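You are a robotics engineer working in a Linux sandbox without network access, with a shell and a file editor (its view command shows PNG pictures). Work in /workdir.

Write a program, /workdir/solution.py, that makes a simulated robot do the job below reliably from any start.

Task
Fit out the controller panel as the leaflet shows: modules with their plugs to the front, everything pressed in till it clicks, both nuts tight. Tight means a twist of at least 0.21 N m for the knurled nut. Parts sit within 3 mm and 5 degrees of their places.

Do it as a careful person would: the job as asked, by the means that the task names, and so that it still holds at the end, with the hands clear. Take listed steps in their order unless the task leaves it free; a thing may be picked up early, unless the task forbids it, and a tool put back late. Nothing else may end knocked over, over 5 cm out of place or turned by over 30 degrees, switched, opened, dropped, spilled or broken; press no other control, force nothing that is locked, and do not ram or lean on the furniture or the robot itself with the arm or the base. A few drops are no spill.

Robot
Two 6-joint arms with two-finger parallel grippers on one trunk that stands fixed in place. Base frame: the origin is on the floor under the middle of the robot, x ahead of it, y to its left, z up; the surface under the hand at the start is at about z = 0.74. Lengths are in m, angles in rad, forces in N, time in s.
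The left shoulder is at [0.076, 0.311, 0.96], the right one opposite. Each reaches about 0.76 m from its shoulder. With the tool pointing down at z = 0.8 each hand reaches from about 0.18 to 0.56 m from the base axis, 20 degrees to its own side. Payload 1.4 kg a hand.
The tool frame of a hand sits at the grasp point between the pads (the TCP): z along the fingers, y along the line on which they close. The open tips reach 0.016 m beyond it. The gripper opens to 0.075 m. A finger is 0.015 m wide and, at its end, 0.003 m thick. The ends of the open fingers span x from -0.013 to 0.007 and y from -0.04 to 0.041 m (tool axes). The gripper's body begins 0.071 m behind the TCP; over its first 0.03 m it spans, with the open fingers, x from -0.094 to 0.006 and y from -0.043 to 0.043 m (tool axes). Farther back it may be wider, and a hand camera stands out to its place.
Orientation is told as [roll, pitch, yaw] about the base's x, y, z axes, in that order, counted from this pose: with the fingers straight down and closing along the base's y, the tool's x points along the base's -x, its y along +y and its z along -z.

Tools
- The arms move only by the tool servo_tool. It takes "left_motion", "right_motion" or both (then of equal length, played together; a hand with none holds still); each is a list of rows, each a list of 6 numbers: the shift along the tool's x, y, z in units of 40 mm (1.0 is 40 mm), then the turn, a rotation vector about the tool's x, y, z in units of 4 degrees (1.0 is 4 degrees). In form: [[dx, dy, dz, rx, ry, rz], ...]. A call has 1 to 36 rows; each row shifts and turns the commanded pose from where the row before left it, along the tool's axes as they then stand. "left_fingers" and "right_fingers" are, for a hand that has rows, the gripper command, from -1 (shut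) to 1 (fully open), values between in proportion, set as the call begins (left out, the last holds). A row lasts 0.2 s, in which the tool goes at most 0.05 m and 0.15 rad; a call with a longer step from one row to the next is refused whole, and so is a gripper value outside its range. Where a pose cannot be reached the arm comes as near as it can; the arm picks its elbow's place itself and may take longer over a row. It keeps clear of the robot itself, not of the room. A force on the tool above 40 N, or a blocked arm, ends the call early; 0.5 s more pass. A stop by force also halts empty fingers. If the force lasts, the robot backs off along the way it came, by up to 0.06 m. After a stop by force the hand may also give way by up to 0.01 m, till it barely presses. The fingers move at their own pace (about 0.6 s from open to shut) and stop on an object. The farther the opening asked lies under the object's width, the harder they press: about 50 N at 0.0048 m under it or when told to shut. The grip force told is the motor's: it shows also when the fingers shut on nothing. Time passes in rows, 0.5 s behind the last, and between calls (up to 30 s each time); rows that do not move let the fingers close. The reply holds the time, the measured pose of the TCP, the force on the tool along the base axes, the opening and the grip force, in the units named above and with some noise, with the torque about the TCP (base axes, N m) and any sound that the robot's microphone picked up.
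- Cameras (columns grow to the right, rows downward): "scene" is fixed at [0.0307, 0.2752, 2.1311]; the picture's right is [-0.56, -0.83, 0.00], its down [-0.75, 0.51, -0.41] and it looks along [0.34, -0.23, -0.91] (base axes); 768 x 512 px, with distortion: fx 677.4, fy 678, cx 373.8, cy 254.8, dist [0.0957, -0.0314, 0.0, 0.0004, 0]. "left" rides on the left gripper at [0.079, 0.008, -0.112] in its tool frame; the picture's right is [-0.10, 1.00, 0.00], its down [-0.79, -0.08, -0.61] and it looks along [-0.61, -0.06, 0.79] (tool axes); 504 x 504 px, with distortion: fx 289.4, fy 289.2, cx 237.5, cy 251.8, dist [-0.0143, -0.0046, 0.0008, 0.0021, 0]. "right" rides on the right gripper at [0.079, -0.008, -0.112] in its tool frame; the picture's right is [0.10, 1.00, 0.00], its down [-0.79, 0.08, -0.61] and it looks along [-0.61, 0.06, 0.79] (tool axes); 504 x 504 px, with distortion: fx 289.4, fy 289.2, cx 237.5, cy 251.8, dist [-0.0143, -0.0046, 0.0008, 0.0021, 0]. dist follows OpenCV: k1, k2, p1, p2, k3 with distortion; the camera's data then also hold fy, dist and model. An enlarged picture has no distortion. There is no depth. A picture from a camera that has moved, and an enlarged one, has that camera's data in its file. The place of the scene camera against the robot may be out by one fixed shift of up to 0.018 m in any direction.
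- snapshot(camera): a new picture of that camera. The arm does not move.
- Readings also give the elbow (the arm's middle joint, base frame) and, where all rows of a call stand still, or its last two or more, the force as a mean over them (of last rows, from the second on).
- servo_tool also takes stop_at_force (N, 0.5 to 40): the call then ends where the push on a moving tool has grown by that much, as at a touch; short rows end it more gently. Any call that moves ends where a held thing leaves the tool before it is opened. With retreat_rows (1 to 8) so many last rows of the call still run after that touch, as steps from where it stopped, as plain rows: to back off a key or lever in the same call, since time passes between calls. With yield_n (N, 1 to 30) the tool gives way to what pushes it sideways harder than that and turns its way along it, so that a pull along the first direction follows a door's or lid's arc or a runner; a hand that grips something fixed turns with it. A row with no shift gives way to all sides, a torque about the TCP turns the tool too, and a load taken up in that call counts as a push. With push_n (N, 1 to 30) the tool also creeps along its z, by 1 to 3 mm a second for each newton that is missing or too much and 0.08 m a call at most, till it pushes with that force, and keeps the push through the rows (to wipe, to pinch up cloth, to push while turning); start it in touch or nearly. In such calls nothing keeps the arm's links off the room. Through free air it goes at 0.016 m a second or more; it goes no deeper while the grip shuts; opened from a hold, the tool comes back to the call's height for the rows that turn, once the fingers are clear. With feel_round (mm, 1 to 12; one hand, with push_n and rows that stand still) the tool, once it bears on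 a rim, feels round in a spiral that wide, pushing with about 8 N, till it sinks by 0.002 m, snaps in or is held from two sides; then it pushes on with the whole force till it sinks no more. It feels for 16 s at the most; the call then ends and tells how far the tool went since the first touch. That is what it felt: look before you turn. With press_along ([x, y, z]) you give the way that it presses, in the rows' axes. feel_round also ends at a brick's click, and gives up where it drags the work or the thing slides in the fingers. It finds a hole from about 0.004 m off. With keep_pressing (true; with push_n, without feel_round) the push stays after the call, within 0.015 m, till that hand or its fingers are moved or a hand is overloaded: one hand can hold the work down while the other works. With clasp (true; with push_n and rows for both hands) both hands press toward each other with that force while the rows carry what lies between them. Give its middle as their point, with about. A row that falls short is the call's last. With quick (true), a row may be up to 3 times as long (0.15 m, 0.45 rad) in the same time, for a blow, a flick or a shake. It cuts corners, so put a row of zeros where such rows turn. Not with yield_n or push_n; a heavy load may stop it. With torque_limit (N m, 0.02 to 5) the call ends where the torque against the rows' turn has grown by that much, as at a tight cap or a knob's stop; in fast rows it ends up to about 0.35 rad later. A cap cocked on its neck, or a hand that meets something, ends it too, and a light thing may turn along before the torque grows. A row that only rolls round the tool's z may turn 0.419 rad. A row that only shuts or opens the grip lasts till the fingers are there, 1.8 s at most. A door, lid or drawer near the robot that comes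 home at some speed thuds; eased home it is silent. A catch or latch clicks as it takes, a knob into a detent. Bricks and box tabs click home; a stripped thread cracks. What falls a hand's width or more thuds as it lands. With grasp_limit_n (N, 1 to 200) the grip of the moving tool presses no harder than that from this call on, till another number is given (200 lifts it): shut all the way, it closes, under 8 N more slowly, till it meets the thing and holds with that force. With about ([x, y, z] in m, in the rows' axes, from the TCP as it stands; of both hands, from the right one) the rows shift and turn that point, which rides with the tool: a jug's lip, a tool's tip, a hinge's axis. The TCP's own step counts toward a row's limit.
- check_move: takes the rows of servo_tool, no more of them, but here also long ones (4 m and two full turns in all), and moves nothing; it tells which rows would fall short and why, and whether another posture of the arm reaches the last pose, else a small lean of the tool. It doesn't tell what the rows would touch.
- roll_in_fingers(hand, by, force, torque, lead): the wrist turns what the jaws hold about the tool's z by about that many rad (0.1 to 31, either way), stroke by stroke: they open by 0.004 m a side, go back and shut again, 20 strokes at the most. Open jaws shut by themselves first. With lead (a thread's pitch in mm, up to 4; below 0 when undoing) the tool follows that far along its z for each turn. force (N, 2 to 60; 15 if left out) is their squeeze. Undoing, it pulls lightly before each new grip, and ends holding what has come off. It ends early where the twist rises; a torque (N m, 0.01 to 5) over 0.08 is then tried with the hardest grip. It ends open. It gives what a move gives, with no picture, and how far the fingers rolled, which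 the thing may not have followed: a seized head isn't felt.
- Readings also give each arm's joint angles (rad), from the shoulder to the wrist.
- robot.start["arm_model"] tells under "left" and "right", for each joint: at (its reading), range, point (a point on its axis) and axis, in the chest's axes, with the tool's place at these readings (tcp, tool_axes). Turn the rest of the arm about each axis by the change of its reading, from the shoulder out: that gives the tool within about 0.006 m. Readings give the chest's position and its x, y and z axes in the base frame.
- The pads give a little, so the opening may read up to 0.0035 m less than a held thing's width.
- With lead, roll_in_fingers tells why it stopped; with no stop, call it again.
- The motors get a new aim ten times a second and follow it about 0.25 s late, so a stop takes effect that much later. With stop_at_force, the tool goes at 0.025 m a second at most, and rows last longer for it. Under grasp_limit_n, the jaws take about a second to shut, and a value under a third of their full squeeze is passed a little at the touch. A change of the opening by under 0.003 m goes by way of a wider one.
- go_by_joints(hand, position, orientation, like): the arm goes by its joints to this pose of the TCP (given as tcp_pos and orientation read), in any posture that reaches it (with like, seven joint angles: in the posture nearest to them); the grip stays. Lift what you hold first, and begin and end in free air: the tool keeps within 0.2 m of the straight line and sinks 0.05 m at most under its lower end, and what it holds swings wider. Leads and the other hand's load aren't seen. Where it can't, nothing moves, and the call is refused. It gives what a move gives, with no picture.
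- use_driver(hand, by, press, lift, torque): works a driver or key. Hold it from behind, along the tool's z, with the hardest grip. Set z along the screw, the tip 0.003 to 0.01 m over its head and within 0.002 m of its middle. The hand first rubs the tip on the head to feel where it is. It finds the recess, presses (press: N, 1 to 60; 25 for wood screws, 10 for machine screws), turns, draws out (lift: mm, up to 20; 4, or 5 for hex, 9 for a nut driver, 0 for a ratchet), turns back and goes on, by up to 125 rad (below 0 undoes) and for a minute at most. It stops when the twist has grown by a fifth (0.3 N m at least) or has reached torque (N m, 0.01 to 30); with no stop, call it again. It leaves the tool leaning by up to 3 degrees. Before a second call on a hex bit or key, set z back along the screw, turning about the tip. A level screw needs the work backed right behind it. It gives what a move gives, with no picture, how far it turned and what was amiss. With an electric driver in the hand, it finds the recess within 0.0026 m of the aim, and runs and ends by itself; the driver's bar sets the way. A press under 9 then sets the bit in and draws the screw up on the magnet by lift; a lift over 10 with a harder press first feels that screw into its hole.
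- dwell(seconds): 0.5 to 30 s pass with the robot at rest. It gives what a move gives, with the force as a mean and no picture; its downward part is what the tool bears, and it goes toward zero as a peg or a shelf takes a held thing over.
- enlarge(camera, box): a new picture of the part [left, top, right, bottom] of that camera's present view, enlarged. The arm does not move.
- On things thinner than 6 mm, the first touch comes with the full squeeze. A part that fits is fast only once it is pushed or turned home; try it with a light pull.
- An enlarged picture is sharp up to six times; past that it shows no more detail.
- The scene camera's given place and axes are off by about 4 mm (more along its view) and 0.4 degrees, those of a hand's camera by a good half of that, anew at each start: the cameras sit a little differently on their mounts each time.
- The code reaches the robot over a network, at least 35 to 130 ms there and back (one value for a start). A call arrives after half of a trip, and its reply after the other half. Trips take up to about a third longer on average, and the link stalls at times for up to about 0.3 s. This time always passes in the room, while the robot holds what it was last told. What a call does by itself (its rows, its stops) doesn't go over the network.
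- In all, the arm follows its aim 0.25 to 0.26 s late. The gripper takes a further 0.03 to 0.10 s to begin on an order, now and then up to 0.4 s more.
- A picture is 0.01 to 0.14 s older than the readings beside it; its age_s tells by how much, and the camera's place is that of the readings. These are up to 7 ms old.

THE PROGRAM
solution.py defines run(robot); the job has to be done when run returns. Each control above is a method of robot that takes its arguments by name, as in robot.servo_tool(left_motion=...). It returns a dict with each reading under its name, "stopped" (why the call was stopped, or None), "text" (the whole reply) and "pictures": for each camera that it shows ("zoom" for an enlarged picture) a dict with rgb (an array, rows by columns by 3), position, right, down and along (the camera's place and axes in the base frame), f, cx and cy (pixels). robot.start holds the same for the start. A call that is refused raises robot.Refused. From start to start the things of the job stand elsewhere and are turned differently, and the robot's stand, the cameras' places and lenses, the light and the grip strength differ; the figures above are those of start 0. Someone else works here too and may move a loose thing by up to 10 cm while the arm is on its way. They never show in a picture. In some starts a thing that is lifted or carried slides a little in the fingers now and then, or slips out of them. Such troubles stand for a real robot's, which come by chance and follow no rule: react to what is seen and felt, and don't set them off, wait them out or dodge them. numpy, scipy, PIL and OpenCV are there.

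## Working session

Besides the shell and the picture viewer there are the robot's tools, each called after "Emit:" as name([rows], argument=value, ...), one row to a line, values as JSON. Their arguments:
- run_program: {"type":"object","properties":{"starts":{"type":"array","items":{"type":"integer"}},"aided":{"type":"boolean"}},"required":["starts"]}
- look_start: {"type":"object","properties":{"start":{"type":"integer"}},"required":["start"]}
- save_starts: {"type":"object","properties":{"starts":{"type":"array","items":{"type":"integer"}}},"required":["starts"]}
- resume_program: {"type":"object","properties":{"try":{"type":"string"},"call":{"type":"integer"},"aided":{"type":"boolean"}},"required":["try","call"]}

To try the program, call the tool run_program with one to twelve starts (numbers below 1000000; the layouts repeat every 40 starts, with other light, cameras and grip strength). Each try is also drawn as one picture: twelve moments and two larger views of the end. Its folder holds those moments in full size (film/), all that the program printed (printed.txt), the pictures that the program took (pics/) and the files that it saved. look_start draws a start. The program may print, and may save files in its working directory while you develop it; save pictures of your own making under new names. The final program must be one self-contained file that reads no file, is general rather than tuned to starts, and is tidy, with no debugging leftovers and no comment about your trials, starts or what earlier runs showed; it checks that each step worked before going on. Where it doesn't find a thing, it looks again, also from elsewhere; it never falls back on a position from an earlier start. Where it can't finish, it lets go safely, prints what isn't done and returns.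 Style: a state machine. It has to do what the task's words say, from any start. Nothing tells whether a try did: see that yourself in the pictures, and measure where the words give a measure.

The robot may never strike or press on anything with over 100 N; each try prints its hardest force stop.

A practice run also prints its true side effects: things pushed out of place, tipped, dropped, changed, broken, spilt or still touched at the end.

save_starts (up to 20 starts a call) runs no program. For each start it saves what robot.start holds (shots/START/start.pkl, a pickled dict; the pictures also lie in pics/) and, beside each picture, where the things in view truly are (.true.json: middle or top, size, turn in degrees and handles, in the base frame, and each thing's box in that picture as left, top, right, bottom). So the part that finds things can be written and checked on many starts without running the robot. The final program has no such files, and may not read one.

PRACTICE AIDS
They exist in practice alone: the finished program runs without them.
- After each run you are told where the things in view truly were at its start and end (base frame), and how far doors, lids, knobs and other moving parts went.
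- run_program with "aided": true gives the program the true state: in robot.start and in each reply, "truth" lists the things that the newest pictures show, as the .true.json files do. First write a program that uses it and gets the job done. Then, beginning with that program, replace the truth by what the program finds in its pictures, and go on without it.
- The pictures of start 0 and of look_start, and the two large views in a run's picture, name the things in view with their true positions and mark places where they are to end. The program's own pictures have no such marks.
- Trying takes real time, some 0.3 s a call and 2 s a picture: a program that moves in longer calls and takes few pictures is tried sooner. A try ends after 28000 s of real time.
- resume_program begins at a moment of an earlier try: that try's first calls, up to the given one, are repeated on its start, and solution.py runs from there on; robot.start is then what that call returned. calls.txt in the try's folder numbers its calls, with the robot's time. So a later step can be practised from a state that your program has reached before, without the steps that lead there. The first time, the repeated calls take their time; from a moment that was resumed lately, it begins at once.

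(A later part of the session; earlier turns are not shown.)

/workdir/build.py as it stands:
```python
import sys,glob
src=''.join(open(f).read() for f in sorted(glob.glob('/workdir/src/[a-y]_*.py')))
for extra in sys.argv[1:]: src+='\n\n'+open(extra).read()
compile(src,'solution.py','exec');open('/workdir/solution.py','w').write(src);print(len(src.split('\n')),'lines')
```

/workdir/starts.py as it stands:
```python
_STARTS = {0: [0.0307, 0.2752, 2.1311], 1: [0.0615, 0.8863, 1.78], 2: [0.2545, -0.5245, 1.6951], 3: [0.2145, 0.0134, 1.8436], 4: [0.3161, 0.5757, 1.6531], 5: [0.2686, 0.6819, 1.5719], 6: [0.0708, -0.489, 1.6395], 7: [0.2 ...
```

```bash
cd /workdir && ls && cat plan.py && wc -l src/*.py solution.py
```

```text
an10.py
an11.py
an2.py
an3.py
an4.py
an5.py
an6.py
an7.py
an8.py
an9.py
ana1.py
ba0.py
ba1.py
ba2.py
ba3.py
bal.py
build.py
dev.py
devtail.py
e1.py
e2.py
ed.py
fake.py
feas.py
fing0.py
fing1.py
kin.py
lg.sh
lib0.py
lib1.py
mont.py
ov.py
pics
plan.py
plan_f.py
plan_keep.py
plot.py
pm0.py
pm1.py
pm2.py
pm3.py
runs
sd0.py
sd1.py
sd2.py
shots
show.sh
sid.py
sid2.py
solution.py
src
src_011
start0
starts.py
sv.py
sv2.py
t1.py
t2.py
t3.py
t4.py
t5.py
t6.py
t7.py
t8.py
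tb.py
v
x1.py
x2.py
x3.py
xcommon.py
_M = list(range(10)); _R = list(range(10, 17)); _B = [17, 18, 19]
_PLAN = {}
   120 src/a_geo.py
   362 src/b_vis.py
   220 src/c_parts.py
   261 src/d_arm.py
   288 src/e_hand.py
   167 src/f_find.py
   224 src/g_plan.py
   521 src/h_job.py
  2293 solution.py
  4456 total
```

```bash
cd /workdir && python build.py starts.py plan.py devtail.py && cat devtail.py && cat src/h_job.py
```

```text
2294 lines


# ======== development instrumentation (not part of the final program)
import pickle as _pickle, time as _time, traceback as _tb
_LOG = open('log.txt', 'w'); _REC = []; _N = [0]; _T = [0.0]; _LOOKS = []
np.set_printoptions(precision=1, suppress=True, linewidth=220)
def log(*a):
    print(f'[{_N[0]} {_T[0]:.0f}s]', *a, file=_LOG, flush=True)
def md(v): return np.r_[v[:3] * 1e3, v[3:] / DEG]
def pr(T): return np.r_[T[:3, 3] * 1e3, turn_of(T[:3, :3]) / DEG]
_STD = ('t:', 'left_', 'right_', 'chest ', 'left joints', 'right joints')
class Spy:
    def __init__(s, robot): s._r = robot; s.start = robot.start; s.Refused = robot.Refused
    def __getattr__(s, name):
        def call(**k):
            r = getattr(s._r, name)(**k); _N[0] += 1; _T[0] = r.get('t', _T[0])
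            for shot in r.get('pictures', {}).values(): shot['call'] = _N[0]
            _REC.append((name, k, {a: b if a != 'pictures' else {c: {e: f for e, f in d.items() if e != 'rgb'} for c, d in b.items()} for a, b in r.items()}))
            extra = [l for l in r['text'].split('\n') if l and not l.startswith(_STD + ('stops so far',))]
            if (extra and name not in ('snapshot', 'enlarge')) or r['stopped']: log('   >>', name, r['stopped'], ' | '.join(extra)[:400])
            return r
        return call
_pinit = Picture.__init__
def _pi(self, shot, *a, **k):
    _pinit(self, shot, *a, **k); self.call = shot.get('call', 0)
Picture.__init__ = _pi
_find = find_pose
def find_pose(pictures, shape, guess, doubt, pivot, others=(), **k):
    t = _time.process_time(); f = _find(pictures, shape, guess, doubt, pivot, others, **k)
    name = next((th.name for th in _THINGS if th.shape is shape), '?')
    own = apply(inv(guess), pivot)
    log(f'   fit#{len(_LOOKS)} {name} {f.score:.2f}/{f.count} d', md(np.r_[apply(f.pose, own) - pivot, gap(guess, f.pose)[3:]]), 'prior', md(np.sqrt(np.diag(doubt))), 'post', md(np.sqrt(np.diag(f.doubt))) if f.doubt is not None else None, f'{_time.process_time() - t:.1f}s')
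    _LOOKS.append(dict(name=name, pics=[(p.call, p.pose.copy(), p.grain) for p in pictures], shape=(shape.solids, shape.edges), guess=guess, doubt=doubt, pivot=pivot, pose=f.pose, score=f.score, post=f.doubt, others=[(o.solids, T, s) for o, T, s in others]))
    return f
_correct = Arm.correct; _FIX = []
def _co(self, thing, fit, point):
    _FIX.append(dict(side=self.side, name=thing.name, q=self.q.copy(), sense=self.sense.copy(), seen=inv(self.pose) @ fit.pose, pose=thing.pose.copy(), post=fit.doubt, point=point, call=_N[0], aim=self.aim.copy()))
    return _correct(self, thing, fit, point)
Arm.correct = _co
_THINGS = []
_hinit = Hand.__init__
def _hi(self, robot, side, things):
    global _THINGS
    _THINGS = things; _hinit(self, robot, side, things)
Hand.__init__ = _hi
def _desc(m, part):
    if m is None: return 'NONE'
    G = m.target @ m.held; lean = np.degrees(np.arccos(-G[2, 2])); hd = lambda T: np.degrees(np.arctan2(-T[0, 1], T[1, 1]))
    tip = apply(m.held, FINGER_TIP * MM) / MM
    return (f"{m.hand.side} lean {lean:.0f} " + (f"from {hd(part.pose @ m.entry):.0f} " if part.pose is not None else '') + f"to {hd(G):.0f} tip {tip.round(0)} skew {np.degrees(np.linalg.norm(gap(m.entry, m.held)[3:])):.0f} "
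            + (f'seat dz {(m.target[2, 3] - part.goal[2, 3]) / MM:.0f}' if np.linalg.norm(m.target[:2, 3] - part.goal[:2, 3]) < .01 else f'stand {pr(m.target)}') + f' cost {m.cost:.1f}')
def _wrap(name):
    inner = getattr(Job, name)
    def state(self):
        log(f'== {name}', self.part.name if self.part else '')
        t = _time.process_time(); nxt = inner(self); h = self.hand
        if name in ('survey', 'find', 'tour', 'look_around'):
            log('   ', ' | '.join(f'{th.name} {None if th.pose is None else pr(th.pose).round(0)}' for th in self.things if name == 'survey' or th is self.part or th.pose is None))
        if name in ('plan', 'carry'): log('   ', _desc(self.move, self.part))
        if name == 'land' and self.miss is not None: log('    miss', md(self.miss), 'F', h.reading('wrist_force'))
        if name == 'push': log('    read', md(self.part.off_seat(h.pose @ h.hold)), 'hardest', round(self.descent.hardest, 1))
        if name == 'pick' and h.load: log('    opening', round(h.opening, 1), 'hold vs plan', pr(self.move.held @ h.hold))
        if name in ('screw', 'reach_nut') and self.heights: log('    height', round(self.heights[-1], 2), 'start err', md(gap(self.strokes.start(self.heights[-1]), h.pose)))
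        if name == 'check' and self.part.pose is not None: log('    off seat', md(self.part.off_seat(self.part.pose)))
        if _time.process_time() - t > 4: log(f'    cpu {_time.process_time() - t:.0f}s')
        if _T[0] > _LIMIT[0]: raise SystemExit
        return nxt
    state.__name__ = name; setattr(Job, name, state)
_finish = Job.finish
def _skip(self):
    if not self.waiting or self.panel.pose is None or not _SKIP: return _finish(self)
    log('!!!! GIVING UP on', self.waiting[0].name); print('gave up on', self.waiting[0].name)
    self.tries.clear(); h = self.hand
    if h is not None:
        with contextlib.suppress(Trouble):
            if h.load: self.set_down()
        with contextlib.suppress(Trouble):
            h.load = None; h.send(h.q + h.lag[:, 0], min(h.opening + 12, 75), grasp_limit_n=200); h.glide([h.aloft(raised(h.pose, .03))], .5)
    p = self.waiting.pop(0)
    self.waiting[:] = [o for o in self.waiting if not (p.kind is MODULE and o.kind is PLUG and o.colour == p.colour)]
    return self.choose
_skip.__name__ = 'finish'; Job.finish = _skip
for _n, _f in list(vars(Job).items()):
    if callable(_f) and getattr(_f, '__code__', None) is not None and _f.__code__.co_argcount == 1 and _n not in ('run', 'scene_view', 'measure_nut', 'way_home') and not _n.startswith('_'): _wrap(_n)
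_search = search
def search(view, thing, known):
    f = _search(view, thing, known); log(f'   search {thing.name} {f.score:.2f}'); return f
_lip = Hand.load_in_place
def _li(self):
    p = _lip(self); log('    in place', None if p is None else md(self.load.off_seat(p))); return p
Hand.load_in_place = _li
_tight = Strokes.tighten
def _ti(self):
    h = self.hand; n = len(_REC); ok = _tight(self); s = h.side
    log('    tighten', ok, 'head', [round(np.degrees(r[s + '_orientation'][2]), 1) for _, _, r in _REC[n:]], 'open', [round(r[s + '_opening'] * 1e3, 1) for _, _, r in _REC[n:]], 'Tz', [r[s + '_wrist_torque'][2] for _, _, r in _REC[n:]]); return ok
Strokes.tighten = _ti
_dp = Descent.press
def _pp(self, force, step, steer=(0, 0), wiggle=0.0, twist=0.0):
    h = self.hand; a = h.pose; _dp(self, force, step, steer, wiggle, twist)
    W = np.linalg.solve(h.chain.jacobian(h.q, self.point).T, (h.aim - h.q - self.lead) * STIFFNESS)
    log(f'    pressed {h.side[0]} lean {np.degrees(np.arccos(-a[2, 2])):.0f} asked {force:.1f} step', np.asarray(step) * 1e3, 'got', W[:3], 'moved', md(gap(a, h.pose)))
Descent.press = _pp
_tr = Trouble.__init__
def _tro(self, *a): _tr(self, *a); log('    TROUBLE', *a)
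Trouble.__init__ = _tro
_LIMIT = [2600]; _SKIP = True
def _start_number(robot):
    p = np.array(robot.start['pictures']['scene']['position'])
    return next((n for n, q in _STARTS.items() if np.linalg.norm(p - q) < 1e-3), None)
_survey = Job.calibrate
def _sv(self):
    nxt = _survey(self); n = _start_number(self.robot); keep = _PLAN.get(n)
    if keep is not None and len(self.waiting) == 20: self.waiting[:] = [self.waiting[i] for i in keep]
    return nxt
_sv.__name__ = 'calibrate'; Job.calibrate = _sv
_run = run
def run(robot):
    try: _run(Spy(robot))
    except SystemExit: print('dev time limit')
    except Exception: log(_tb.format_exc()); print(_tb.format_exc()[-600:])
    finally: _pickle.dump(dict(start={a: b for a, b in robot.start.items() if a != 'pictures'}, rec=_REC, looks=_LOOKS, fix=_FIX), open('rec.pkl', 'wb'))


# ---------------------------------------------------------------- the job

FOUND = 0.56


class Job:
    """The state machine. Each state is a method that does one step, checks it and gives the next state."""

    def __init__(self, robot):
        self.robot = robot
        self.panel = Thing("panel", panel_shape())
        self.waiting = parts_list(self.panel)
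        self.fixtures = [Thing("plug rack", rack_shape(192, 9)), Thing("fuse rack", rack_shape(114, 14)),
                         Thing("rest", rest_shape())]
        self.things = [self.panel] + self.fixtures + self.waiting
        self.hands = [Hand(robot, side, self.things) for side in HANDS]
        self.scene_fix = np.eye(4)
        self.ghosts = []
        self.tries = collections.Counter()
        self.part = self.hand = self.planner = self.move = self.origin = None
        self.descent = self.miss = self.strokes = self.heights = None

    def run(self):
        state = self.survey
        while state is not None:
            self.tries[state.__name__] += 1
            if self.tries[state.__name__] > (45 if state in (self.land, self.adjust, self.push, self.screw) else 8):
                state = self.finish
            try:
                state = state()
            except (Trouble, self.robot.Refused) as trouble:
                print(f"{state.__name__}: {trouble}")
                state = None if state == self.finish else self.recover

    # ------------------------------------------------------------ looking

    def scene_view(self):
        """The scene camera's view of the work area, sharpened by enlarged pictures, with both arms out of the way."""
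        for hand in self.hands:
            hand.park()
        whole = Picture(self.robot.snapshot(camera="scene")["pictures"]["scene"])
        pixels = whole.project([(x, y, TABLE_Z + 0.02) for x in (0.31, 0.83) for y in (-0.48, 0.48)])
        low, high = pixels.min(0).clip(0, whole.size), pixels.max(0).clip(0, whole.size)
        size = whole.size * whole.focal[0] * 0.75 * MM / np.linalg.norm(whole.eye - (0.57, 0, TABLE_Z))
        counts = np.ceil((high - low) / (0.9 * size)).astype(int)
        pictures = [whole]
        for corner in itertools.product(*map(np.linspace, low, high - size, counts)):
            reply = self.robot.enlarge(camera="scene", box=[int(v) for v in np.r_[corner, corner + size]])
            pictures.append(Picture(reply["pictures"]["zoom"]))
        for picture in pictures:
            picture.pose = self.scene_fix @ picture.pose
        return Overview(pictures)

    def search_for(self, things, view, doubt, ghosts=()):
        """Searches a view for the things, the larger ones first, and notes those that it shows."""
        order = ["module", "rack", "bar", "relay", "fuse", "plug", "nut", "rest"]
        old = {thing: thing.pose for thing in things}
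        for thing in things:
            thing.pose = None
        for thing in sorted(things, key=lambda thing: order.index(thing.name.split()[-1])):
            fit = search(view, thing, [other for other in self.things if other.pose is not None] + list(ghosts))
            lenience = 0.04 * min(self.tries["find"], 3) * (old[thing] is None)
            if fit.score > (FOUND - lenience if thing.loose else 0.35):
                thing.lies(fit.pose, fit.doubt + doubt)
        for kind in (MODULE, PLUG):
            self.tell_grey_from_white([part for part in self.waiting if part.kind is kind and part.pose is not None
                                       and part.colour in ("grey", "white")], view)
        for thing, pose in old.items():
            if thing.pose is None and pose is not None and not any(
                    other.pose is not None and other.loose and np.linalg.norm(other.pose[:3, 3] - pose[:3, 3]) < 15 * MM
                    for other in self.things):
                thing.pose = pose

    @staticmethod
    def tell_grey_from_white(pair, view):
        if len(pair) == 2:
            grey, white = (view.lightness(part.shape, part.pose) for part in pair)
            if grey > 1.1 * white > 20:
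                pair[0].pose, pair[1].pose = pair[1].pose, pair[0].pose

    def search_by_hand(self, hand, point):
        """Looks down on a point of the table with a hand's camera and searches there for what is missing."""
        self.use(hand)
        picture = hand.look_at(np.asarray(point))
        hand.sight(self.panel, picture)
        picture.pose = hand.pose @ hand.mount
        missing = [thing for thing in self.things if thing.pose is None]
        self.search_for(missing, Overview([picture]), doubt_of((6, 6, 1), (0.5, 0.5, 2)))

    def use(self, hand):
        self.hand = hand
        for other in self.hands:
            if other is not hand:
                other.park()

    def survey(self):
        """Finds the panel, and by it how the scene camera truly stands, and then all other things."""
        view = self.scene_view()
        fit = search(view, self.panel, [])
        if fit.score < 0.45:
            return self.survey_by_hand
        seen = fit_pose([view], self.panel.shape, fit.pose, doubt_of((10, 10, 12), (0.5, 0.5, 1)), (), (7, 4, 3, 3)).pose
        self.panel.lies(frame((*seen[:2, 3], TABLE_Z)) @ yawed(yaw_of(seen)), doubt_of(0.15, 0.07))
        self.scene_fix = self.panel.pose @ inv(seen)
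        view.pose = self.scene_fix @ view.pose
        self.search_for(self.things[1:], view, doubt_of((2.5, 2.5, 0.3), (0.3, 0.3, 2)))
        return self.calibrate

    def survey_by_hand(self):
        """Looks for the panel with the hands' cameras, where the scene camera doesn't show it."""
        for hand, y in itertools.product(self.hands, (0.05, 0.25)):
            self.use(hand)
            fit = search(Overview([hand.look_at(np.array([0.55, y * hand.way]))]), self.panel, [])
            if fit.score > 0.4:
                self.panel.lies(frame((*fit.pose[:2, 3], TABLE_Z)) @ yawed(yaw_of(fit.pose)), doubt_of(0.15, 0.07))
                return self.calibrate
        return self.finish

    def calibrate(self):
        """Lets each hand learn how its camera sits and how far its arm is out, by looking at the panel."""
        for hand in self.hands:
            self.use(hand)
            hand.calibrate()
            seen = 0
            for x, y, z, lean in ((-105, 100, 190, 10), (-25, 30, 140, 35)):
                hand.travel(self.panel.pose @ shift(x, y * hand.way, z) @ leaning(0, lean * DEG), FULL_OPENING, 3)
                seen += hand.sight(self.panel, hand.picture())
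            if not seen:
                return self.survey
        return self.tour

    def find(self):
        """Looks for all waiting parts anew with the scene camera."""
        self.search_for(list(self.waiting), self.scene_view(), doubt_of((3, 3, 0.3), (0.3, 0.3, 2)), self.ghosts)
        return self.tour

    def tour(self):
        """Goes over the table with the hands' cameras for as long as a part is missing."""
        spots = [(0.52, 0.32), (0.68, 0.3), (0.55, 0.03), (0.36, 0.12), (0.36, 0.42)]
        aside = turned_about(UP, 2.4 * self.tries["tour"], np.array([0.03, 0, 0]))[:2]
        for (x, y), hand in itertools.product(spots, self.hands):
< truncated lines 266-326 >
...      self.use(self.move.hand)
            return self.approach
        move = self.plan_for(self.part, [thing for thing in self.things if not thing.loose]).next_move()
        if move is not None:
            poses = np.array([self.part.footing @ move.entry, move.target @ move.held])
            for other in self.waiting:
                if other is not self.part and not np.isfinite(
                        strain(move.hand, poses, [move.span + 8, move.width + 2], Terrain([other]))).all():
                    self.part = other
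                    return self.plan
        return self.find

    # ------------------------------------------------------------ picking up

    def above(self, height):
        """The tool's pose for the planned grip, raised till the fingertips are so many mm over the part."""
        pose = self.part.footing @ self.move.entry
        top = apply(self.part.pose, self.part.shape.corners)[:, 2].max()
        return raised(pose, top + height * MM - apply(pose, PAD * MM)[:, 2].min())

    def approach(self):
        """Goes over the part and makes sure that it is still there."""
        hand, part, move = self.hand, self.part, self.move
        openings = np.minimum(move.span + np.array([18, 13, 8]), FULL_OPENING)
        costs = strain(hand, np.array([part.footing @ move.entry] * 3), openings, self.planner.terrain)
        hand.travel(self.above(25), openings[np.argmin(costs + [0, 0.3, 1])])
        planned = part.pose
        if not hand.sight(part, hand.picture()):
            return self.look_around
        moved = gap(planned, part.pose)
        still = np.linalg.norm(moved[:3]) < 8 * MM and np.linalg.norm(moved[3:]) < 10 * DEG
        return self.way_home() or (self.pick if still else self.plan)

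    def pick(self):
        """Lowers the fingers around the part, shuts them and lifts it. For a flat one they bear on the table."""
        hand, part, move = self.hand, self.part, self.move
        for height in (6, 3):
            hand.glide([self.above(height)], 0.5 if height > 3 else 0.2)
            if not hand.sight(part, hand.close_up(part, part.pose)):
                return self.look_around
            aside = (inv(self.above(height)) @ hand.pose)[1, 3] / MM
            if abs(aside) < (hand.opening - move.span) / 2 - 2.5:
                break
        entry = part.footing @ move.entry
        hand.glide([entry], 0.2)
        short = gap(entry, hand.pose)[2]
        if short > 1.5 * MM:
            hand.glide([raised(entry, -0.5 * short)], 0.2)
        if gap(entry, hand.pose)[2] > 5 * MM:
            hand.lift(30)
            return self.plan
        if apply(entry, PAD * MM)[:, 2].min() < TABLE_Z + 4.5 * MM:
            hand.send(hand.aim + np.outer((0.5, 1), hand.bend(hand.q, -2.5 * UP, entry[:3, 3])))
        slide = (inv(hand.pose) @ entry)[:3, 3] * (1, 0, 1)
        hand.send(hand.aim, 0, still=3)
        if not move.width - 4.5 < hand.opening < move.width + 7:
            hand.grip(min(move.span + 12, FULL_OPENING))
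            hand.lift(30)
            return self.look_around
        hand.load, hand.hold = part, frame(slide) @ inv(move.held)
        self.origin, part.pose = part.footing, None
        hand.lift(45, 0.5)
        picture = hand.close_up(part, hand.pose @ hand.hold)
        if not hand.sight_load(picture, 3, 3):
            hand.sight_load(picture, 8, 15)
        return self.carry

    def carry(self):
        """Chooses where to take the part, as it now lies in the fingers."""
        self.move = self.planner.load_to_seat(self.hand)
        return self.set_down if self.move is None else self.hover

    def set_down(self):
        """Stands the part on the table, to be taken anew."""
        hand, part = self.hand, self.part
        move = self.planner.load_to_stand(hand)
        target = self.origin if move is None else move.target
        hand.travel(raised(target, 25 * MM) @ inv(hand.hold))
        hand.sight_load(hand.close_up(part, hand.pose @ hand.hold), 3, 4)
        hand.glide([raised(target, 14 * MM) @ inv(hand.hold)], 0.3)
        Descent(hand, target @ inv(hand.hold), target[:3, 3]).run(2.0)
        hand.relax()
        spot = (hand.pose @ hand.hold)[:3, 3]
        part.lies(frame((*spot[:2], target[2, 3]), target[:3, :3]), doubt_of((6, 6, 0.5), (0.7, 0.7, 4)))
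        hand.release(8)
        hand.lift(30)
        return self.choose

    # ------------------------------------------------------------ fitting

    def over_seat(self, height):
        """The part's pose so many mm above where it first touches the panel."""
        part, target = self.part, self.move.target
        return raised(target, part.goal[2, 3] + (part.kind.touch + height) * MM - target[2, 3])

    def hover(self):
        """Brings the part over its seat and measures both."""
        hand, part = self.hand, self.part
        point = self.over_seat(0)[:3, 3]
        hand.travel(self.over_seat(32) @ inv(hand.hold))
        picture, hold = hand.picture(), hand.hold
        seen = hand.sight_load(picture, 2, 2) or hand.sight_load(picture, 8, 15)
        if not (hand.sight(self.panel, picture, point) and seen):
            return self.back_off
        if np.linalg.norm(gap(hold, hand.hold)[3:]) > 6 * DEG:
            return self.carry
        hand.glide([self.over_seat(15) @ inv(hand.hold)], 0.3)
        picture = hand.close_up(part, hand.pose @ hand.hold, part.goal)
        hand.sight(self.panel, picture, point)
        hand.sight_load(picture, 1, 1)
        self.descent = Descent(hand, self.over_seat(0) @ inv(hand.hold), point)
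        hand.sounds.clear()
        return self.land

    def sunk(self, miss):
        """How many mm the part is in at such a miss; for the bar, at its higher end."""
        return -miss[2] / MM - BAR_HOLE * abs(miss[3]) * (self.part.kind is BAR)

    def land(self):
        """Lands the part lightly on its socket and looks whether it is in, or near enough to be pushed in."""
        kind, descent = self.part.kind, self.descent
        descent.run()
        pose = self.hand.load_in_place()
        if pose is None:
            return self.back_off
        self.miss = gap(self.over_seat(0), pose)
        if kind is NUT:
            return self.push if self.sunk(self.miss) > 2.5 else self.adjust
        aside = np.abs(self.miss[:2] - descent.spot).max() / MM + abs(self.miss[5]) * BAR_HOLE * (kind is BAR)
        return self.push if self.sunk(self.miss) > 1.5 or aside < 1.5 + 0.1 * descent.runs else self.adjust

    def adjust(self):
        if self.descent.runs >= (12 if self.part.kind is NUT else 8):
            return self.back_off
        self.descent.take_out(self.miss)
        return self.land

    def back_off(self):
        """Lifts the part off to begin again, every other time with a new grip."""
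        self.hand.relax()
        self.hand.lift(25)
        return self.hover if self.tries["back_off"] % 2 else self.set_down

    def push(self):
        """Pushes the part in, with a wiggle if need be. One that came in aslant is only pushed partway."""
        hand, kind, descent = self.hand, self.part.kind, self.descent
        if kind is BAR:
            force, enough, least = 6, 14, 9
        elif kind is NUT:
            force, enough, least = 5, 7, 4.5
        elif tilt_of(self.move.target) > 1 * DEG:
            force, enough, least = 7, 3, 2.5
        else:
            force, enough, least = descent.hardest, kind.touch - 1.2, min(3.5, kind.touch - kind.catch - 0.3)
        aside = self.miss[:2] - descent.spot
        sunk = self.sunk(self.miss)
        for wiggle in (0, 1.5):
            if sunk > 1.5:
                step, steer = -UP * max(kind.touch - kind.catch - 2, 0) * MM, (0, 0)
            else:
                step, steer = np.zeros(3), -2 * aside / max(np.linalg.norm(aside), 1 * MM)
            descent.press(force, step, steer, wiggle, 0.1 * wiggle * (kind is BAR))
            if hand.heard("snap"):
                return self.let_go
            pose = hand.load_in_place()
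            sunk = sunk if pose is None else self.sunk(gap(self.over_seat(0), pose))
            if sunk > enough:
                break
        return self.let_go if sunk > least else self.adjust

    def let_go(self):
        hand, part = self.hand, self.part
        hand.relax()
        part.lies(hand.pose @ hand.hold, doubt_of(2, 2))
        hand.release(5)
        hand.lift(32)
        return self.reach_nut if part.kind is NUT else self.check

    def check(self):
        """Looks whether the part sits in its place, and whether it has clicked."""
        hand, part = self.hand, self.part
        seat = part.nearest_seat(part.pose)
        picture = hand.close_up(part, seat, raised(seat, 10 * MM))
        hand.sight(self.panel, picture, seat[:3, 3])
        clicked = hand.heard("snap")
        guess = seat if clicked or part.kind is BAR else between(seat, part.pose, 0.8)
        fit = hand.find(part, picture, guess, doubt_of((1, 1, 3), 2), seat[:3, 3])
        if fit.score < SEEN:
            return self.fitted if clicked else self.look_around
        part.pose = fit.pose
        off = part.off_seat(fit.pose)
        if not part.started:
            return self.fitted if clicked and off[2] < 4.5 * MM else self.plan
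        if clicked or off[2] < 1.5 * MM and (part.kind is BAR or self.tries["press"] >= 3):
            return self.fitted
        return self.way_home() or self.plan

    def press(self):
        """Presses the part home and rights it, in the posture that lets an arm press hardest.
        The fingertips stand apart on it, so that it can't rock."""
        part = self.part
        length, width, _ = np.ptp(part.shape.solids[0][2], axis=0) / MM
        opening = max(width - 11, 0)
        spot = np.array([np.clip(70 * part.pose[2, 0], -length / 5, length / 5), 0, part.kind.height]) * MM
        top = apply(part.pose, spot)
        righting = (apply(part.nearest_seat(part.pose), spot) - top) * (1, 1, 0)
        tools = [leaning(yaw_of(self.panel.pose) + yaw * DEG, lean * DEG)
                 for yaw in range(-30, 31, 15) for lean in range(10, 61, 5)]
        poses = np.array([frame(top) @ shift(*-apply(tool, FINGER_TIP)) @ tool for tool in tools])
        terrain = Terrain([thing for thing in self.things if thing is not part])
        costs = [strain(hand, raised(poses, 2 * MM), opening, terrain) + (hand is not self.hand)
                 - [hand.hardest(q, top) for q in hand.solve(poses)] for hand in self.hands]
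        side, best = np.unravel_index(np.argmin(costs), np.shape(costs))
        hand = self.hands[side]
        self.use(hand)
        hand.travel(raised(poses[best], 16 * MM), opening)
        hand.sight(self.panel, hand.picture(), top)
        descent = Descent(hand, poses[best], top)
        hand.sounds.clear()
        descent.run()
        for wiggle in (0, 1.5):
            if not hand.heard("snap"):
                descent.press(8 if part.kind is BAR else descent.hardest + 1, righting, wiggle=wiggle)
        hand.relax()
        hand.glide([raised(hand.pose, 20 * MM)], 0.4, 40)
        return self.check

    # ------------------------------------------------------------ the nuts

    def measure_nut(self):
        """How many mm the nut stands over its seat; None where it isn't seen on its stud."""
        hand, part = self.hand, self.part
        picture = hand.close_up(part, part.pose, part.goal)
        hand.sight(self.panel, picture, part.pose[:3, 3])
        fit = hand.find(part, picture, part.pose, doubt_of((0.7, 0.7, 2.5), 1), part.pose[:3, 3])
        if fit.score < 0.8 * SEEN:
            return None
        part.pose = raised(part.goal, fit.pose[2, 3] - part.goal[2, 3])
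        return (part.pose[2, 3] - part.goal[2, 3]) / MM

    def reach_nut(self):
        """Brings the open fingers around the nut on its stud."""
        part = self.part
        part.lies(raised(part.goal, np.clip(part.pose[2, 3] - part.goal[2, 3], 0, NUT.catch * MM)), doubt_of(2, 2))
        self.strokes = Strokes(self.hands, part, Terrain([thing for thing in self.things if thing is not part]))
        self.use(self.strokes.hand)
        self.hand.travel(self.strokes.start(NUT.catch + 22), Strokes.OPENING)
        height = self.measure_nut()
        if height is None:
            return self.look_around
        self.hand.glide([self.strokes.start(height + 6)], 0.3)
        self.hand.sight(self.panel, self.hand.close_up(part, part.pose), part.pose[:3, 3])
        self.hand.glide([self.strokes.start(height)], 0.2)
        self.heights = [height]
        return self.screw

    def screw(self):
        """Gives the nut a stroke and watches it sink."""
        heights = self.heights
        self.strokes.line_up(heights[-1])
        self.strokes.turn(heights[-1])
        self.strokes.go_back(heights[-1])
        height = self.measure_nut()
        if height is None:
            self.hand.lift(30)
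            return self.reach_nut
        heights.append(height)
        return self.tighten if len(heights) > 2 and heights[-3] - height < 0.4 and height < 1.5 else self.screw

    def tighten(self):
        """Twists the nut tight; screws on where it turns out not to be down yet."""
        height = self.heights[-1]
        self.strokes.line_up(height)
        if not self.strokes.tighten():
            self.strokes.go_back(height)
            return self.screw
        self.hand.grip(Strokes.OPENING)
        self.hand.lift(40)
        return self.fitted

    def fitted(self):
        """Counts the part as one with the panel from now on."""
        self.panel.shape = self.panel.shape.joined(self.part.shape, self.part.seat)
        self.waiting.remove(self.part)
        self.things.remove(self.part)
        self.tries.clear()
        return self.choose

    # ------------------------------------------------------------ trouble and the end

    def recover(self):
        """After a move was cut short or the load was lost: backs off upward and carries on from there."""
        hand = self.hand
        if hand is None or self.panel.pose is None:
            return self.survey
        opening = None if hand.load else min(hand.opening + 8, FULL_OPENING)
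        hand.send(hand.q + hand.lag[:, 0], opening, grasp_limit_n=200)
        hand.glide([hand.aloft(raised(hand.pose, 20 * MM))], 0.5)
        return self.carry if hand.load else self.choose

    def finish(self):
        """Tells what isn't done, puts down what a hand still holds and takes both hands away."""
        if self.waiting:
            print("Not done:", ", ".join(part.name for part in self.waiting))
        else:
            print("The panel is fitted out.")
        with contextlib.suppress(Trouble):
            if self.hand is not None and self.hand.load:
                self.set_down()
        for hand in self.hands:
            if hand.parked:
                continue
            hand.release(8)
            hand.park()


def run(robot):
    Job(robot).run()
```

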